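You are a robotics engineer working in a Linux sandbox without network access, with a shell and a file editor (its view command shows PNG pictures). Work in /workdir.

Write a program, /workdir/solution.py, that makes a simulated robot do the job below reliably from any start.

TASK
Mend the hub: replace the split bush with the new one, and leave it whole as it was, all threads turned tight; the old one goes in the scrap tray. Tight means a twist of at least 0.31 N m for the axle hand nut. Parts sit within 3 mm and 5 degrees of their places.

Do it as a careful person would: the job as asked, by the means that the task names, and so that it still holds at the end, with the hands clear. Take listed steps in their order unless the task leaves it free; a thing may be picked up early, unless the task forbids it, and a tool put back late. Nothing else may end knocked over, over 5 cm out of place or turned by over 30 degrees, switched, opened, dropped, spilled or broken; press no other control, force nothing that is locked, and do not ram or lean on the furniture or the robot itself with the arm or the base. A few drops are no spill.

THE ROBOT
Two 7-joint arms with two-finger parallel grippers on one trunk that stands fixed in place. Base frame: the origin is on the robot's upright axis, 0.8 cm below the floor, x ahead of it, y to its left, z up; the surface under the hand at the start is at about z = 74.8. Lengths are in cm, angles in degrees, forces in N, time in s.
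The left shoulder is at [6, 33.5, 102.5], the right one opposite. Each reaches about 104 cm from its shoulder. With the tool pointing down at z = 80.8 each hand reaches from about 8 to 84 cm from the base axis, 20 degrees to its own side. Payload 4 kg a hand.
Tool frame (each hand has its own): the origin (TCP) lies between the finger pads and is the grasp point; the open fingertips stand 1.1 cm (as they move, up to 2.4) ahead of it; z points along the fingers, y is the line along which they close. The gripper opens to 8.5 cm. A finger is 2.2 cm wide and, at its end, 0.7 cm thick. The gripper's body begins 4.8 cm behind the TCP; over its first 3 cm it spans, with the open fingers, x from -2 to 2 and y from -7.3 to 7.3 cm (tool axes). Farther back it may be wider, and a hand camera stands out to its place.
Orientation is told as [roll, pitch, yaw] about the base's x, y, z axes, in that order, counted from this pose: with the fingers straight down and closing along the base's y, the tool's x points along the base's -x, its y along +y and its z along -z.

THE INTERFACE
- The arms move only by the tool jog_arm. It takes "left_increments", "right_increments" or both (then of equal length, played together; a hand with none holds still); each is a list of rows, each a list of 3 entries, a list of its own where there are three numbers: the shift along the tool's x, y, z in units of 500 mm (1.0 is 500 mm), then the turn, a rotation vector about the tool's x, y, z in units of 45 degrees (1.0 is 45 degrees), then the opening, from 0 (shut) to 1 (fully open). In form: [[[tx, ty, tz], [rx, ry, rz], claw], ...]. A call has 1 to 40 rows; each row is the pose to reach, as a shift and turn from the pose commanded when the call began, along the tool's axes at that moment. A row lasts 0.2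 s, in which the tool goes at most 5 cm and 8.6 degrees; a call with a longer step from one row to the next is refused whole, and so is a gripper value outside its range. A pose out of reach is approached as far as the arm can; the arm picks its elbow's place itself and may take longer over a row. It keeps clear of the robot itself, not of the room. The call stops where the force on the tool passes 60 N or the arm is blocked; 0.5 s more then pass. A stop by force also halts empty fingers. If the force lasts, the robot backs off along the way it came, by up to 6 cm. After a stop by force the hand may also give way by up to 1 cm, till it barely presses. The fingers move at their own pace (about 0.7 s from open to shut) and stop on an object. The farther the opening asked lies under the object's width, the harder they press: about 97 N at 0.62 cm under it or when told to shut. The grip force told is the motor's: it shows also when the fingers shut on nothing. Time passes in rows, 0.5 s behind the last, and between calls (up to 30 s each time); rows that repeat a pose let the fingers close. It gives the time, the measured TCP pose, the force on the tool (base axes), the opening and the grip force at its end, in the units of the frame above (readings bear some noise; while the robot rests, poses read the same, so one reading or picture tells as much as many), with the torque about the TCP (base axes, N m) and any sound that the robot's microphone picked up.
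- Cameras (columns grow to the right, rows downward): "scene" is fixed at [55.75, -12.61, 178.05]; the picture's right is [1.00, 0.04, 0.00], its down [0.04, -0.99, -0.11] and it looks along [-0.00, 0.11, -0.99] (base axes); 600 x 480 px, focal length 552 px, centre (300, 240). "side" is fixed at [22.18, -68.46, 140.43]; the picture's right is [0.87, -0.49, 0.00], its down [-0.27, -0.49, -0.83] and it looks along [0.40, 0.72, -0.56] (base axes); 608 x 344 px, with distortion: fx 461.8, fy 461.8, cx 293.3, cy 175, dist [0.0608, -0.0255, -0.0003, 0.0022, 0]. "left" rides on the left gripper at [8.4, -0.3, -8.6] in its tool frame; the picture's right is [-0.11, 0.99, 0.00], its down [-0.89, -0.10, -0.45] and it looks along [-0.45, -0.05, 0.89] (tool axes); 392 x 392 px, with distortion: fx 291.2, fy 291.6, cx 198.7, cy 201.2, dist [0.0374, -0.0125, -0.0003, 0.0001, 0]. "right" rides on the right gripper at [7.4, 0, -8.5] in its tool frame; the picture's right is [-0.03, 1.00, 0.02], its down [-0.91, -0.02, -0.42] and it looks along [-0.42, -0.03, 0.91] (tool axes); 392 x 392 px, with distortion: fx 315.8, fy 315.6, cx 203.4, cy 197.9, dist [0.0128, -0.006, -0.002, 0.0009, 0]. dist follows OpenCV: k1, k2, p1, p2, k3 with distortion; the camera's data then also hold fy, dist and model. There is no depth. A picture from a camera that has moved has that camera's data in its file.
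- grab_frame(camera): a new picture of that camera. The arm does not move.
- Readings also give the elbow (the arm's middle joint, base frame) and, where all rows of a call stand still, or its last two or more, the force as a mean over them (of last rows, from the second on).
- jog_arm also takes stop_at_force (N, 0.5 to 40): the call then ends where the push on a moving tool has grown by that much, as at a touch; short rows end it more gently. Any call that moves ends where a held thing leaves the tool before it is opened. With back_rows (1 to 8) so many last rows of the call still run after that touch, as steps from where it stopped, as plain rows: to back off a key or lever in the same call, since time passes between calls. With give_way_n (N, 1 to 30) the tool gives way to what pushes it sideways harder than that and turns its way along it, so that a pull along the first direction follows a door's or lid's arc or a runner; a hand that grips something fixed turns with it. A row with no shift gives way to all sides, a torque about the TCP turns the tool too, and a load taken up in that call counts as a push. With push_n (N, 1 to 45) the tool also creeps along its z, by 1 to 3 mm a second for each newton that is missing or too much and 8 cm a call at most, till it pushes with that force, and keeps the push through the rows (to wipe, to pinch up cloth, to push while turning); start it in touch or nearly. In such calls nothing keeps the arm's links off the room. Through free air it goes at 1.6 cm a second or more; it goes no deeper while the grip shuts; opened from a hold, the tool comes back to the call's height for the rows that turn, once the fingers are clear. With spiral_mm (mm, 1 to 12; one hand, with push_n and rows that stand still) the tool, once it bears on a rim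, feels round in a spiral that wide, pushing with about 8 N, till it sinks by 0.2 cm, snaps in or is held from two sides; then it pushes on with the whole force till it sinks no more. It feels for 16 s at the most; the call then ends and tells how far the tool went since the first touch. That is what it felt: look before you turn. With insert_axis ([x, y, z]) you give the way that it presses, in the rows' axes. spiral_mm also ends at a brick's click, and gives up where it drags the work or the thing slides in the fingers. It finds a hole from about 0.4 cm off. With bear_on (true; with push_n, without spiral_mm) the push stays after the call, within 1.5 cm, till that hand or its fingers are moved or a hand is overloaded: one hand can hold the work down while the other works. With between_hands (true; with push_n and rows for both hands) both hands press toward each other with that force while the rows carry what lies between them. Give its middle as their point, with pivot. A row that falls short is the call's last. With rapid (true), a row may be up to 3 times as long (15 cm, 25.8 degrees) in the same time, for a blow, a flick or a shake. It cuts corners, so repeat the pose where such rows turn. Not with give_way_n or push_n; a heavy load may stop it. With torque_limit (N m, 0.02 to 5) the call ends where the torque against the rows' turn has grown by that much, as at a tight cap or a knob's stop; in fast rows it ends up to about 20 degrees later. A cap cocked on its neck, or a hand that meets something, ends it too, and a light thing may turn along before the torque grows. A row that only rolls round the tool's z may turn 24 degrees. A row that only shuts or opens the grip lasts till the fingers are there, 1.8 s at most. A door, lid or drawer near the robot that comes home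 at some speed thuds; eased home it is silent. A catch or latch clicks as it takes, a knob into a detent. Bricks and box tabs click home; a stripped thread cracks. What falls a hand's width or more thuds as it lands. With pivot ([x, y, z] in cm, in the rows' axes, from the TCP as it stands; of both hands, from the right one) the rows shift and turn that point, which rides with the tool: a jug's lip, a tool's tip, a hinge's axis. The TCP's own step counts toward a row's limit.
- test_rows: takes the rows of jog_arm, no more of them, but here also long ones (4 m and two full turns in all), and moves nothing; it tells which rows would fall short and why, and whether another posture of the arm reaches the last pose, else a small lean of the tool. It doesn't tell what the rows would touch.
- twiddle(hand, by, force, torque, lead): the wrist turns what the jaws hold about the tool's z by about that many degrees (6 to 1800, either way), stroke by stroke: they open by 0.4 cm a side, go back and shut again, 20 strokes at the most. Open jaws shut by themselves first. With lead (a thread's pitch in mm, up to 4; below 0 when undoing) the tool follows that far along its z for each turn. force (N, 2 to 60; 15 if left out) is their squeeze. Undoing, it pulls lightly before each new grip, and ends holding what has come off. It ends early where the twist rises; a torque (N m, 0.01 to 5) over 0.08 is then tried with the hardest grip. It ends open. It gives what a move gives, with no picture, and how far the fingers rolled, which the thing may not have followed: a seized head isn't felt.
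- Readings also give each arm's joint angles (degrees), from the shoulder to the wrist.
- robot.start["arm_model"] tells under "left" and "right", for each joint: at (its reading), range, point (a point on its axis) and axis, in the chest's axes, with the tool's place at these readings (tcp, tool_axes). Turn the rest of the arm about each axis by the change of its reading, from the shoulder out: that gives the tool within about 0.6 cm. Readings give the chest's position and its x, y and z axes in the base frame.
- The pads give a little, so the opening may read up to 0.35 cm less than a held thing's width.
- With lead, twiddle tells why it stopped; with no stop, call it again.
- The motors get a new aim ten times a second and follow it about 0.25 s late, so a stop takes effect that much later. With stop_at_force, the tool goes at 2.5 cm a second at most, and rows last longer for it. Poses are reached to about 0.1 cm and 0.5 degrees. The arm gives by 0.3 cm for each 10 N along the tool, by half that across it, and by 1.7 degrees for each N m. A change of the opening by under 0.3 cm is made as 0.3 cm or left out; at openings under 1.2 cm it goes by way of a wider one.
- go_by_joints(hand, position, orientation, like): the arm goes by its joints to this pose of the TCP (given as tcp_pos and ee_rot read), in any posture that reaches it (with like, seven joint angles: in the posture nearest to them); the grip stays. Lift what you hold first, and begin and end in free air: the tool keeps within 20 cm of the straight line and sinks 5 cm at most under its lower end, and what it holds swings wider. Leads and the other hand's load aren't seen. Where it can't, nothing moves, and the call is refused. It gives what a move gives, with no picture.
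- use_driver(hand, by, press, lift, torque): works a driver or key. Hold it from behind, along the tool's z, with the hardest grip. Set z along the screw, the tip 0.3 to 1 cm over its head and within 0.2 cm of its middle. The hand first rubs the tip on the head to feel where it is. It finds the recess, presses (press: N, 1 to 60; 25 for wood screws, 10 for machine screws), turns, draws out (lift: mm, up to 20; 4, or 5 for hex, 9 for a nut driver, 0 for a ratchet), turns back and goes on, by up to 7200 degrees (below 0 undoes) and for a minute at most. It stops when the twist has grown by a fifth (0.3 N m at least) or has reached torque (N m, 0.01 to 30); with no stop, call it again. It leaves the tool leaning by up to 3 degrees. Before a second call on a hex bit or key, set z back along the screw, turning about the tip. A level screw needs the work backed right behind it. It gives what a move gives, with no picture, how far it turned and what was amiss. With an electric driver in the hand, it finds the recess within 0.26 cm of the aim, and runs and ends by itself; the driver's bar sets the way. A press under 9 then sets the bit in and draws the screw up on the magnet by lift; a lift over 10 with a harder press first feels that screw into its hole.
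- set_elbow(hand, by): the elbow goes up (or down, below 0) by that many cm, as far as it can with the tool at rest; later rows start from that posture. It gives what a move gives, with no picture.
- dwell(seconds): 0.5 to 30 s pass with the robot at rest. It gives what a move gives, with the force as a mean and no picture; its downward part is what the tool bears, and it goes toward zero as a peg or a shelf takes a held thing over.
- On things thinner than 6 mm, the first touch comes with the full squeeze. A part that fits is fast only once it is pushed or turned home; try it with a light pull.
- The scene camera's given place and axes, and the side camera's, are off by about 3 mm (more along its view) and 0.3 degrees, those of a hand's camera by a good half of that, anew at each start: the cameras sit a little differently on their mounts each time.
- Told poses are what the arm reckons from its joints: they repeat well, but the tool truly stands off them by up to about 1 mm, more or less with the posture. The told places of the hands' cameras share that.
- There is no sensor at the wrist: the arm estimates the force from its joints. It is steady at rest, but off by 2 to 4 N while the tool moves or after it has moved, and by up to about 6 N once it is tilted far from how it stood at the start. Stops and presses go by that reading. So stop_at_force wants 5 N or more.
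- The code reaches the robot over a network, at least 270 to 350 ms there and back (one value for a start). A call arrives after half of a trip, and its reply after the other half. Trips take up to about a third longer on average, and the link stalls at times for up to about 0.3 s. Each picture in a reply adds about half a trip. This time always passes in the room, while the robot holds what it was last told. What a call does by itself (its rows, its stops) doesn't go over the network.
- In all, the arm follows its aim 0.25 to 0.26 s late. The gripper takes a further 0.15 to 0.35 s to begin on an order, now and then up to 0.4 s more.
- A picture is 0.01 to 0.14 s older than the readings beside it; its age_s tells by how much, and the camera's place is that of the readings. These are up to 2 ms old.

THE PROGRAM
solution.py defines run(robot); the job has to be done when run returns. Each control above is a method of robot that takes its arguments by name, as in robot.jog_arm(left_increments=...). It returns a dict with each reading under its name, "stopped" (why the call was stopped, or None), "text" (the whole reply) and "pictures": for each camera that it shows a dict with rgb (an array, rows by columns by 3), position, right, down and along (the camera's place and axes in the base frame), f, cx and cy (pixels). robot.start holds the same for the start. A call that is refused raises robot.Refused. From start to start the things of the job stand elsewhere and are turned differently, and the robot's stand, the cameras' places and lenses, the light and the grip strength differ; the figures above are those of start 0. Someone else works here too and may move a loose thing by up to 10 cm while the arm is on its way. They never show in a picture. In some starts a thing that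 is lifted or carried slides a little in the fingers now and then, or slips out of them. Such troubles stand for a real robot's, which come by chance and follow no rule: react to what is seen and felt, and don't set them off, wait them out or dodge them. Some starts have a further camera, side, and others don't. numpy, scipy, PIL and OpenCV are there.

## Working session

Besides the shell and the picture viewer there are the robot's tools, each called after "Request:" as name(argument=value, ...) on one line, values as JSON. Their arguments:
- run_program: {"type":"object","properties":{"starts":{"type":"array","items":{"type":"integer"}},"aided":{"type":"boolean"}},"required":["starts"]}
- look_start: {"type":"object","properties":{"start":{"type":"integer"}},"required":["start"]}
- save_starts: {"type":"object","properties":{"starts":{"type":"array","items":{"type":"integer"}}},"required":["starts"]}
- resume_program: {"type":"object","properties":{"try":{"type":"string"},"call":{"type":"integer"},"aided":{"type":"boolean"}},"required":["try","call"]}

Start 0 reads:
t: 0.0
left_tcp_pos: [50.87, 19.03, 105.27]
left_ee_rot: [-0.1, 0.0, 0.0]
left_contact_force: [0.0, 0.0, 0.0]
left_torque: [0.0, 0.0, 0.0]
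left_gripper_width: 8.52
left_finger_force: 0.1
left_joint angles: [-2.1, 25.3, -30.7, 76.4, 12.7, 81.6, 151.9]
left_elbow: [23.69, 34.3, 140.62]
right_tcp_pos: [49.98, -21.19, 105.87]
right_ee_rot: [0.1, 0.1, 0.1]
right_contact_force: [-0.4, -0.2, 0.1]
right_torque: [0.02, -0.06, 0.0]
right_gripper_width: 8.52
right_finger_force: 0.0
right_joint angles: [-16.2, 28.1, -51.2, 77.9, 21.5, 84.1, 146.3]
right_elbow: [24.41, -39.17, 139.82]
chest position: [-0.0, -0.01, 102.48]
chest axes: [[1.0, -0.0002, 0.0], [0.0002, 1.0, 0.0], [0.0, 0.0, 1.0]]
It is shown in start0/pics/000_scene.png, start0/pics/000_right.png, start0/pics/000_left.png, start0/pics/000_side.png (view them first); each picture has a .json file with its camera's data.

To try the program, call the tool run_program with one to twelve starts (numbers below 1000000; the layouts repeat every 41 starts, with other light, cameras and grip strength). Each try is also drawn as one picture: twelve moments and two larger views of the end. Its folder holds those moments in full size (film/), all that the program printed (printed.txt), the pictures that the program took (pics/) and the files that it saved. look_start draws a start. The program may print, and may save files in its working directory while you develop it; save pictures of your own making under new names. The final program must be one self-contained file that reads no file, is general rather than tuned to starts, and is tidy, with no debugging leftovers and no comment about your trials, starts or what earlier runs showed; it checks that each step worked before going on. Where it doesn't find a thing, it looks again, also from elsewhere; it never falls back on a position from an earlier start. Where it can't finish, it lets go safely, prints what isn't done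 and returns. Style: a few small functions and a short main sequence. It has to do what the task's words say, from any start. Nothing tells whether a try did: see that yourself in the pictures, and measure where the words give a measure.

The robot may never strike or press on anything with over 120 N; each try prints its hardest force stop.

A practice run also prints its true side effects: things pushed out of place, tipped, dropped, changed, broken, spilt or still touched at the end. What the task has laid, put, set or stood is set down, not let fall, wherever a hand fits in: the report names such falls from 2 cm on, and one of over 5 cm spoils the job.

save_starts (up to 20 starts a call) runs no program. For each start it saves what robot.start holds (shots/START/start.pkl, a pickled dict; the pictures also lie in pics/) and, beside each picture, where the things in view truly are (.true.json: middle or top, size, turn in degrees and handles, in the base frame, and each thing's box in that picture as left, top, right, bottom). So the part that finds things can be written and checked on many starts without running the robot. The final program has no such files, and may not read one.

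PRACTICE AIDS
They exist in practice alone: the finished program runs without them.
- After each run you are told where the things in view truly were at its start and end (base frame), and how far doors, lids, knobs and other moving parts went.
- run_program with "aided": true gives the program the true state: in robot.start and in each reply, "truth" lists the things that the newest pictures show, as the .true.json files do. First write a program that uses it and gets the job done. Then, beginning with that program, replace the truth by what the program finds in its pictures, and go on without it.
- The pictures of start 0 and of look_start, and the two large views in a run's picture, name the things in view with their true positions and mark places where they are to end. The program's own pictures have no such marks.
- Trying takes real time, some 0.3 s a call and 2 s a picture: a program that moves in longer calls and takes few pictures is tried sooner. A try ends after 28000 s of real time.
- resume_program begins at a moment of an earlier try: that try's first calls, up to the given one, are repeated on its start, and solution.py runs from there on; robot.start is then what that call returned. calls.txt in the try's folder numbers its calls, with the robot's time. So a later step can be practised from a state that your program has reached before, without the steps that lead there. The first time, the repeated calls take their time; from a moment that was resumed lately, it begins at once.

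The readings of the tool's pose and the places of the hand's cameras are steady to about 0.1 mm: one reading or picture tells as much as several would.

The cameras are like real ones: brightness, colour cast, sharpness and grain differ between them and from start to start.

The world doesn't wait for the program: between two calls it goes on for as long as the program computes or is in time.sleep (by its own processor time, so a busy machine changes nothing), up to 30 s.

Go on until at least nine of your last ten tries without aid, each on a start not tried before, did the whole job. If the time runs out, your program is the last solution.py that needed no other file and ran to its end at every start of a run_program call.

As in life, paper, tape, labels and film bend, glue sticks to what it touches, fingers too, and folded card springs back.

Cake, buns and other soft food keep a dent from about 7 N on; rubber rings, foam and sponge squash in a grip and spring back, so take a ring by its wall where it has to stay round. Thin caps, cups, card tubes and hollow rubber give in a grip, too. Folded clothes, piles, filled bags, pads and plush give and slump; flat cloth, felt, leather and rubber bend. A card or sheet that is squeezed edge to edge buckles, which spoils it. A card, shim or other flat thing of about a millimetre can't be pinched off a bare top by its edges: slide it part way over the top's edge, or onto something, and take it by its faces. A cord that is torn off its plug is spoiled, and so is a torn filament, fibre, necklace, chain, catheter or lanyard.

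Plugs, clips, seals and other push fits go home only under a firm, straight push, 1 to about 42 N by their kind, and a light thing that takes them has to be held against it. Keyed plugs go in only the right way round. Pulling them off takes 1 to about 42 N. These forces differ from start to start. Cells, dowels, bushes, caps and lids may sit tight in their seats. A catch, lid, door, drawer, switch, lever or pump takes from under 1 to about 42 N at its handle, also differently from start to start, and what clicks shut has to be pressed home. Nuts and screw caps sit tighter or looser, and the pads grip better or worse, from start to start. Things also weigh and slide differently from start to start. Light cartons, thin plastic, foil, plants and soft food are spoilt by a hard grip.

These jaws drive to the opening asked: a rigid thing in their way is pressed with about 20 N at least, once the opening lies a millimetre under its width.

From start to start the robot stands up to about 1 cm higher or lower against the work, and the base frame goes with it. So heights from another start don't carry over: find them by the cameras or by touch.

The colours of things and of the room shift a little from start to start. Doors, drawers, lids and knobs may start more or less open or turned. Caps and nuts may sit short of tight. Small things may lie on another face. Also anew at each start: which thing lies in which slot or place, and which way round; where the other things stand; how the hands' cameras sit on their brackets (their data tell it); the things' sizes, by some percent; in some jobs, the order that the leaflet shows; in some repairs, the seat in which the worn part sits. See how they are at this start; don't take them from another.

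```bash
cd /workdir; ls -laR . | head -50; for f in start0/pics/*.json; do echo $f; cat $f; echo; done; nproc; python3 --version
```

```text
.:
total 16
drwxr-xr-x  4 agent agent 4096 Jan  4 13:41 .
drwxr-xr-x 22 root  root  4096 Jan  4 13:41 ..
drwxr-xr-x  2 agent agent 4096 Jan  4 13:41 pics
drwxr-xr-x  3 agent agent 4096 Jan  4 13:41 start0

./pics:
total 8
drwxr-xr-x 2 agent agent 4096 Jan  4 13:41 .
drwxr-xr-x 4 agent agent 4096 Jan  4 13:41 ..

./start0:
total 12
drwxr-xr-x 3 agent agent 4096 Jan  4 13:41 .
drwxr-xr-x 4 agent agent 4096 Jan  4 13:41 ..
drwxr-xr-x 2 agent agent 4096 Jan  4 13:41 pics

./start0/pics:
total 1112
drwxr-xr-x 2 agent agent   4096 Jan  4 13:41 .
drwxr-xr-x 3 agent agent   4096 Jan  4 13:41 ..
-rw-r--r-- 1 agent agent    277 Jan  1  1970 000_left.json
-rw-r--r-- 1 agent agent 201576 Jan  1  1970 000_left.png
-rw-r--r-- 1 agent agent    276 Jan  1  1970 000_right.json
-rw-r--r-- 1 agent agent 189697 Jan  1  1970 000_right.png
-rw-r--r-- 1 agent agent    195 Jan  1  1970 000_scene.json
-rw-r--r-- 1 agent agent 431682 Jan  1  1970 000_scene.png
-rw-r--r-- 1 agent agent    276 Jan  1  1970 000_side.json
-rw-r--r-- 1 agent agent 279792 Jan  1  1970 000_side.png
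start0/pics/000_left.json
{"position": [42.59, 18.61, 113.85], "right": [0.1134, 0.9935, -0.0019], "down": [0.8857, -0.1003, 0.4533], "along": [0.4501, -0.0531, -0.8914], "f": 291.2, "cx": 198.7, "cy": 201.2, "fy": 291.6, "dist": [0.0374, -0.0125, -0.0003, 0.0001, 0], "model": "radial", "age_s": 0.034}
start0/pics/000_right.json
{"position": [42.61, -21.26, 114.27], "right": [0.0251, 0.9995, -0.0193], "down": [0.9064, -0.0146, 0.4222], "along": [0.4217, -0.0281, -0.9063], "f": 315.8, "cx": 203.4, "cy": 197.9, "fy": 315.6, "dist": [0.0128, -0.006, -0.002, 0.0009, 0], "model": "radial", "age_s": 0.027}
start0/pics/000_scene.json
{"position": [55.75, -12.61, 178.05], "right": [0.9991, 0.0431, 0.0], "down": [0.0429, -0.9934, -0.1066], "along": [-0.0046, 0.1065, -0.9943], "f": 552.0, "cx": 300.0, "cy": 240.0, "age_s": 0.11}
start0/pics/000_side.json
{"position": [22.18, -68.46, 140.43], "right": [0.8734, -0.4869, 0.0], "down": [-0.2726, -0.4891, -0.8285], "along": [0.4034, 0.7237, -0.5599], "f": 461.8, "cx": 293.3, "cy": 175.0, "fy": 461.8, "dist": [0.0608, -0.0255, -0.0003, 0.0022, 0], "model": "radial", "age_s": 0.075}
2
Python 3.13.15
```

View /workdir/start0/pics/000_scene.png

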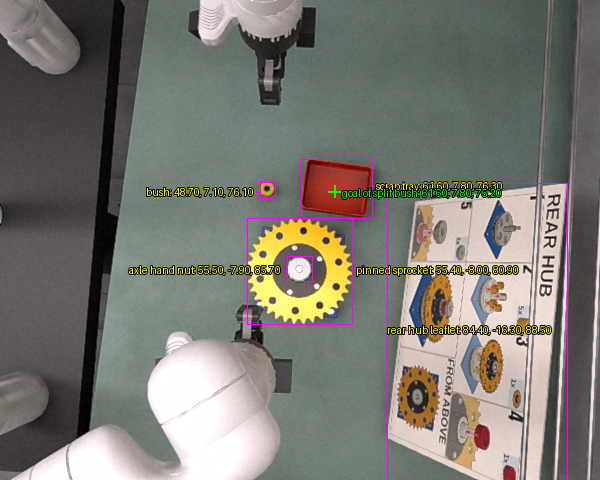

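View /workdir/start0/pics/000_right.png

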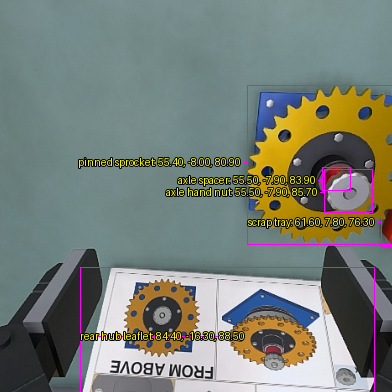

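View /workdir/start0/pics/000_left.png

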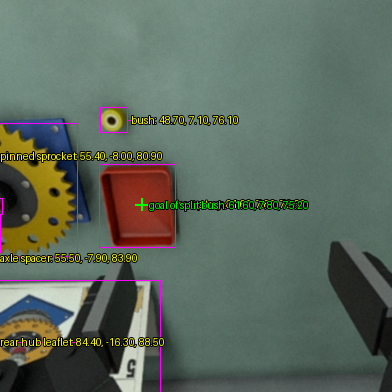

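View /workdir/start0/pics/000_side.png

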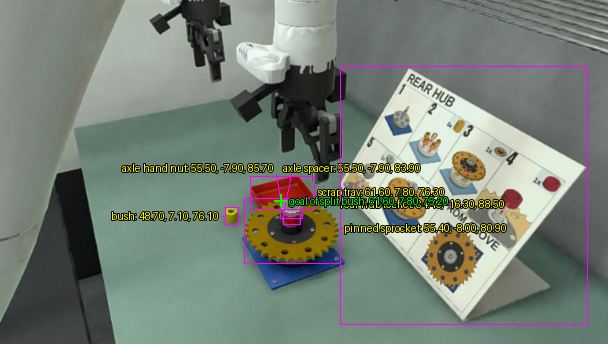

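Request:
save_starts(starts=[0,1,2,3,4,5,6,7,8,9,10,11,12,13,14,15,16,17,18,19])

```text
shots/0: start.pkl, pics/000_scene.true.json, pics/000_right.true.json, pics/000_left.true.json, pics/000_side.true.json
shots/1: start.pkl, pics/000_scene.true.json, pics/000_right.true.json, pics/000_left.true.json, pics/000_side.true.json
shots/2: start.pkl, pics/000_scene.true.json, pics/000_right.true.json, pics/000_left.true.json, pics/000_side.true.json
shots/3: start.pkl, pics/000_scene.true.json, pics/000_right.true.json, pics/000_left.true.json, pics/000_side.true.json
shots/4: start.pkl, pics/000_scene.true.json, pics/000_right.true.json, pics/000_left.true.json, pics/000_side.true.json
shots/5: start.pkl, pics/000_scene.true.json, pics/000_right.true.json, pics/000_left.true.json, pics/000_side.true.json
shots/6: start.pkl, pics/000_scene.true.json, pics/000_right.true.json, pics/000_left.true.json, pics/000_side.true.json
shots/7: start.pkl, pics/000_scene.true.json, pics/000_right.true.json, pics/000_left.true.json, pics/000_side.true.json
shots/8: start.pkl, pics/000_scene.true.json, pics/000_right.true.json, pics/000_left.true.json, pics/000_side.true.json
shots/9: start.pkl, pics/000_scene.true.json, pics/000_right.true.json, pics/000_left.true.json, pics/000_side.true.json
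shots/10: start.pkl, pics/000_scene.true.json, pics/000_right.true.json, pics/000_left.true.json, pics/000_side.true.json
shots/11: start.pkl, pics/000_scene.true.json, pics/000_right.true.json, pics/000_left.true.json, pics/000_side.true.json
shots/12: start.pkl, pics/000_scene.true.json, pics/000_right.true.json, pics/000_left.true.json, pics/000_side.true.json
shots/13: start.pkl, pics/000_scene.true.json, pics/000_right.true.json, pics/000_left.true.json, pics/000_side.true.json
shots/14: start.pkl, pics/000_scene.true.json, pics/000_right.true.json, pics/000_left.true.json, pics/000_side.true.json
shots/15: start.pkl, pics/000_scene.true.json, pics/000_right.true.json, pics/000_left.true.json, pics/000_side.true.json
shots/16: start.pkl, pics/000_scene.true.json, pics/000_right.true.json, pics/000_left.true.json, pics/000_side.true.json
shots/17: start.pkl, pics/000_scene.true.json, pics/000_right.true.json, pics/000_left.true.json, pics/000_side.true.json
shots/18: start.pkl, pics/000_scene.true.json, pics/000_right.true.json, pics/000_left.true.json, pics/000_side.true.json
shots/19: start.pkl, pics/000_scene.true.json, pics/000_right.true.json, pics/000_left.true.json, pics/000_side.true.json
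```

```bash
cd /workdir; ls -R shots | head -40; for f in shots/0/pics/*.true.json; do echo $f; cat $f; echo; done
```

```text
shots:
0
1
10
11
12
13
14
15
16
17
18
19
2
3
4
5
6
7
8
9

shots/0:
pics
start.pkl

shots/0/pics:
000_left.json
000_left.png
000_left.true.json
000_right.json
000_right.png
000_right.true.json
000_scene.json
000_scene.png
000_scene.true.json
000_side.json
000_side.png
000_side.true.json

shots/0/pics/000_left.true.json
{"time_s": 0.0, "things": [{"name": "bush", "centre": [48.7, 7.1, 76.1], "size": [2.6, 2.5, 2.6], "yaw": -82.0, "tilt": 0, "foot_top_z": [74.8, 77.4], "box": [100, 107, 127, 132]}, {"name": "pinned sprocket", "centre": [55.4, -8.0, 80.9], "size": [18.1, 18.2, 4.6], "yaw": -93.0, "tilt": 0, "foot_top_z": [78.6, 83.2], "box": [-3, 123, 77, 256]}, {"name": "axle spacer", "centre": [55.5, -7.9, 83.9], "size": [3.2, 3.0, 1.4], "yaw": -93.0, "tilt": 0, "foot_top_z": [83.2, 84.6], "box": [-2, 198, 2, 214]}, {"name": "axle hand nut", "centre": [55.5, -7.9, 85.7], "size": [4.2, 4.2, 1.7], "yaw": -24.0, "tilt": 0, "foot_top_z": [84.8, 86.5]}, {"name": "cush scrap", "top": [61.6, 7.8, 75.2], "size": [8.9, 11.8], "yaw": 85.0}, {"name": "scrap tray", "centre": [61.6, 7.8, 76.3], "size": [9.4, 12.3, 2.9], "yaw": 85.0, "tilt": 0, "foot_top_z": [74.8, 77.7], "box": [99, 164, 175, 247]}, {"name": "rear hub leaflet", "centre": [84.4, -16.3, 88.5], "size": [43.4, 19.9, 27.4], "yaw": -95.0, "tilt": 0, "foot_top_z": [74.8, 102.2], "box": [-4, 280, 160, 404]}]}
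shots/0/pics/000_right.true.json
{"time_s": 0.0, "things": [{"name": "bush", "centre": [48.7, 7.1, 76.1], "size": [2.6, 2.5, 2.6], "yaw": -82.0, "tilt": 0, "foot_top_z": [74.8, 77.4]}, {"name": "pinned sprocket", "centre": [55.4, -8.0, 80.9], "size": [18.1, 18.2, 4.6], "yaw": -93.0, "tilt": 0, "foot_top_z": [78.6, 83.2], "box": [247, 85, 409, 244]}, {"name": "axle spacer", "centre": [55.5, -7.9, 83.9], "size": [3.2, 3.0, 1.4], "yaw": -93.0, "tilt": 0, "foot_top_z": [83.2, 84.6], "box": [322, 167, 350, 190]}, {"name": "axle hand nut", "centre": [55.5, -7.9, 85.7], "size": [4.2, 4.2, 1.7], "yaw": -24.0, "tilt": 0, "foot_top_z": [84.8, 86.5], "box": [324, 169, 372, 212]}, {"name": "cush scrap", "top": [61.6, 7.8, 75.2], "size": [8.9, 11.8], "yaw": 85.0}, {"name": "scrap tray", "centre": [61.6, 7.8, 76.3], "size": [9.4, 12.3, 2.9], "yaw": 85.0, "tilt": 0, "foot_top_z": [74.8, 77.7], "box": [381, 173, 409, 246]}, {"name": "rear hub leaflet", "centre": [84.4, -16.3, 88.5], "size": [43.4, 19.9, 27.4], "yaw": -95.0, "tilt": 0, "foot_top_z": [74.8, 102.2], "box": [80, 267, 374, 403]}]}
shots/0/pics/000_scene.true.json
{"time_s": 0.0, "things": [{"name": "bush", "centre": [48.7, 7.1, 76.1], "size": [2.6, 2.5, 2.6], "yaw": -82.0, "tilt": 0, "foot_top_z": [74.8, 77.4], "box": [260, 182, 275, 198]}, {"name": "pinned sprocket", "centre": [55.4, -8.0, 80.9], "size": [18.1, 18.2, 4.6], "yaw": -93.0, "tilt": 0, "foot_top_z": [78.6, 83.2], "box": [247, 218, 352, 324]}, {"name": "axle spacer", "centre": [55.5, -7.9, 83.9], "size": [3.2, 3.0, 1.4], "yaw": -93.0, "tilt": 0, "foot_top_z": [83.2, 84.6]}, {"name": "axle hand nut", "centre": [55.5, -7.9, 85.7], "size": [4.2, 4.2, 1.7], "yaw": -24.0, "tilt": 0, "foot_top_z": [84.8, 86.5], "box": [287, 256, 312, 281]}, {"name": "cush scrap", "top":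 [61.6, 7.8, 75.2], "size": [8.9, 11.8], "yaw": 85.0}, {"name": "scrap tray", "centre": [61.6, 7.8, 76.3], "size": [9.4, 12.3, 2.9], "yaw": 85.0, "tilt": 0, "foot_top_z": [74.8, 77.7], "box": [301, 159, 372, 218]}, {"name": "rear hub leaflet", "centre": [84.4, -16.3, 88.5], "size": [43.4, 19.9, 27.4], "yaw": -95.0, "tilt": 0, "foot_top_z": [74.8, 102.2], "box": [387, 183, 567, 480]}]}
shots/0/pics/000_side.true.json
{"time_s": 0.0, "things": [{"name": "bush", "centre": [48.7, 7.1, 76.1], "size": [2.6, 2.5, 2.6], "yaw": -82.0, "tilt": 0, "foot_top_z": [74.8, 77.4], "box": [225, 207, 238, 224]}, {"name": "pinned sprocket", "centre": [55.4, -8.0, 80.9], "size": [18.1, 18.2, 4.6], "yaw": -93.0, "tilt": 0, "foot_top_z": [78.6, 83.2], "box": [244, 198, 340, 263]}, {"name": "axle spacer", "centre": [55.5, -7.9, 83.9], "size": [3.2, 3.0, 1.4], "yaw": -93.0, "tilt": 0, "foot_top_z": [83.2, 84.6], "box": [283, 214, 300, 224]}, {"name": "axle hand nut", "centre": [55.5, -7.9, 85.7], "size": [4.2, 4.2, 1.7], "yaw": -24.0, "tilt": 0, "foot_top_z": [84.8, 86.5], "box": [280, 199, 302, 218]}, {"name": "cush scrap", "top": [61.6, 7.8, 75.2], "size": [8.9, 11.8], "yaw": 85.0}, {"name": "scrap tray", "centre": [61.6, 7.8, 76.3], "size": [9.4, 12.3, 2.9], "yaw": 85.0, "tilt": 0, "foot_top_z": [74.8, 77.7], "box": [250, 176, 314, 209]}, {"name": "rear hub leaflet", "centre": [84.4, -16.3, 88.5], "size": [43.4, 19.9, 27.4], "yaw": -95.0, "tilt": 0, "foot_top_z": [74.8, 102.2], "box": [340, 66, 587, 324]}]}
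```

Request:
save_starts(starts=[20,21,22,23,24,25,26,27,28,29,30,31,32,33,34,35,36,37,38,39])

```text
shots/20: start.pkl, pics/000_scene.true.json, pics/000_right.true.json, pics/000_left.true.json, pics/000_side.true.json
shots/21: start.pkl, pics/000_scene.true.json, pics/000_right.true.json, pics/000_left.true.json, pics/000_side.true.json
shots/22: start.pkl, pics/000_scene.true.json, pics/000_right.true.json, pics/000_left.true.json, pics/000_side.true.json
shots/23: start.pkl, pics/000_scene.true.json, pics/000_right.true.json, pics/000_left.true.json, pics/000_side.true.json
shots/24: start.pkl, pics/000_scene.true.json, pics/000_right.true.json, pics/000_left.true.json, pics/000_side.true.json
shots/25: start.pkl, pics/000_scene.true.json, pics/000_right.true.json, pics/000_left.true.json, pics/000_side.true.json
shots/26: start.pkl, pics/000_scene.true.json, pics/000_right.true.json, pics/000_left.true.json, pics/000_side.true.json
shots/27: start.pkl, pics/000_scene.true.json, pics/000_right.true.json, pics/000_left.true.json, pics/000_side.true.json
shots/28: start.pkl, pics/000_scene.true.json, pics/000_right.true.json, pics/000_left.true.json, pics/000_side.true.json
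shots/29: start.pkl, pics/000_scene.true.json, pics/000_right.true.json, pics/000_left.true.json, pics/000_side.true.json
shots/30: start.pkl, pics/000_scene.true.json, pics/000_right.true.json, pics/000_left.true.json, pics/000_side.true.json
shots/31: start.pkl, pics/000_scene.true.json, pics/000_right.true.json, pics/000_left.true.json, pics/000_side.true.json
shots/32: start.pkl, pics/000_scene.true.json, pics/000_right.true.json, pics/000_left.true.json, pics/000_side.true.json
shots/33: start.pkl, pics/000_scene.true.json, pics/000_right.true.json, pics/000_left.true.json, pics/000_side.true.json
shots/34: start.pkl, pics/000_scene.true.json, pics/000_right.true.json, pics/000_left.true.json, pics/000_side.true.json
shots/35: start.pkl, pics/000_scene.true.json, pics/000_right.true.json, pics/000_left.true.json, pics/000_side.true.json
shots/36: start.pkl, pics/000_scene.true.json, pics/000_right.true.json, pics/000_left.true.json, pics/000_side.true.json
shots/37: start.pkl, pics/000_scene.true.json, pics/000_right.true.json, pics/000_left.true.json, pics/000_side.true.json
shots/38: start.pkl, pics/000_scene.true.json, pics/000_right.true.json, pics/000_left.true.json, pics/000_side.true.json
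shots/39: start.pkl, pics/000_scene.true.json, pics/000_right.true.json, pics/000_left.true.json, pics/000_side.true.json
```

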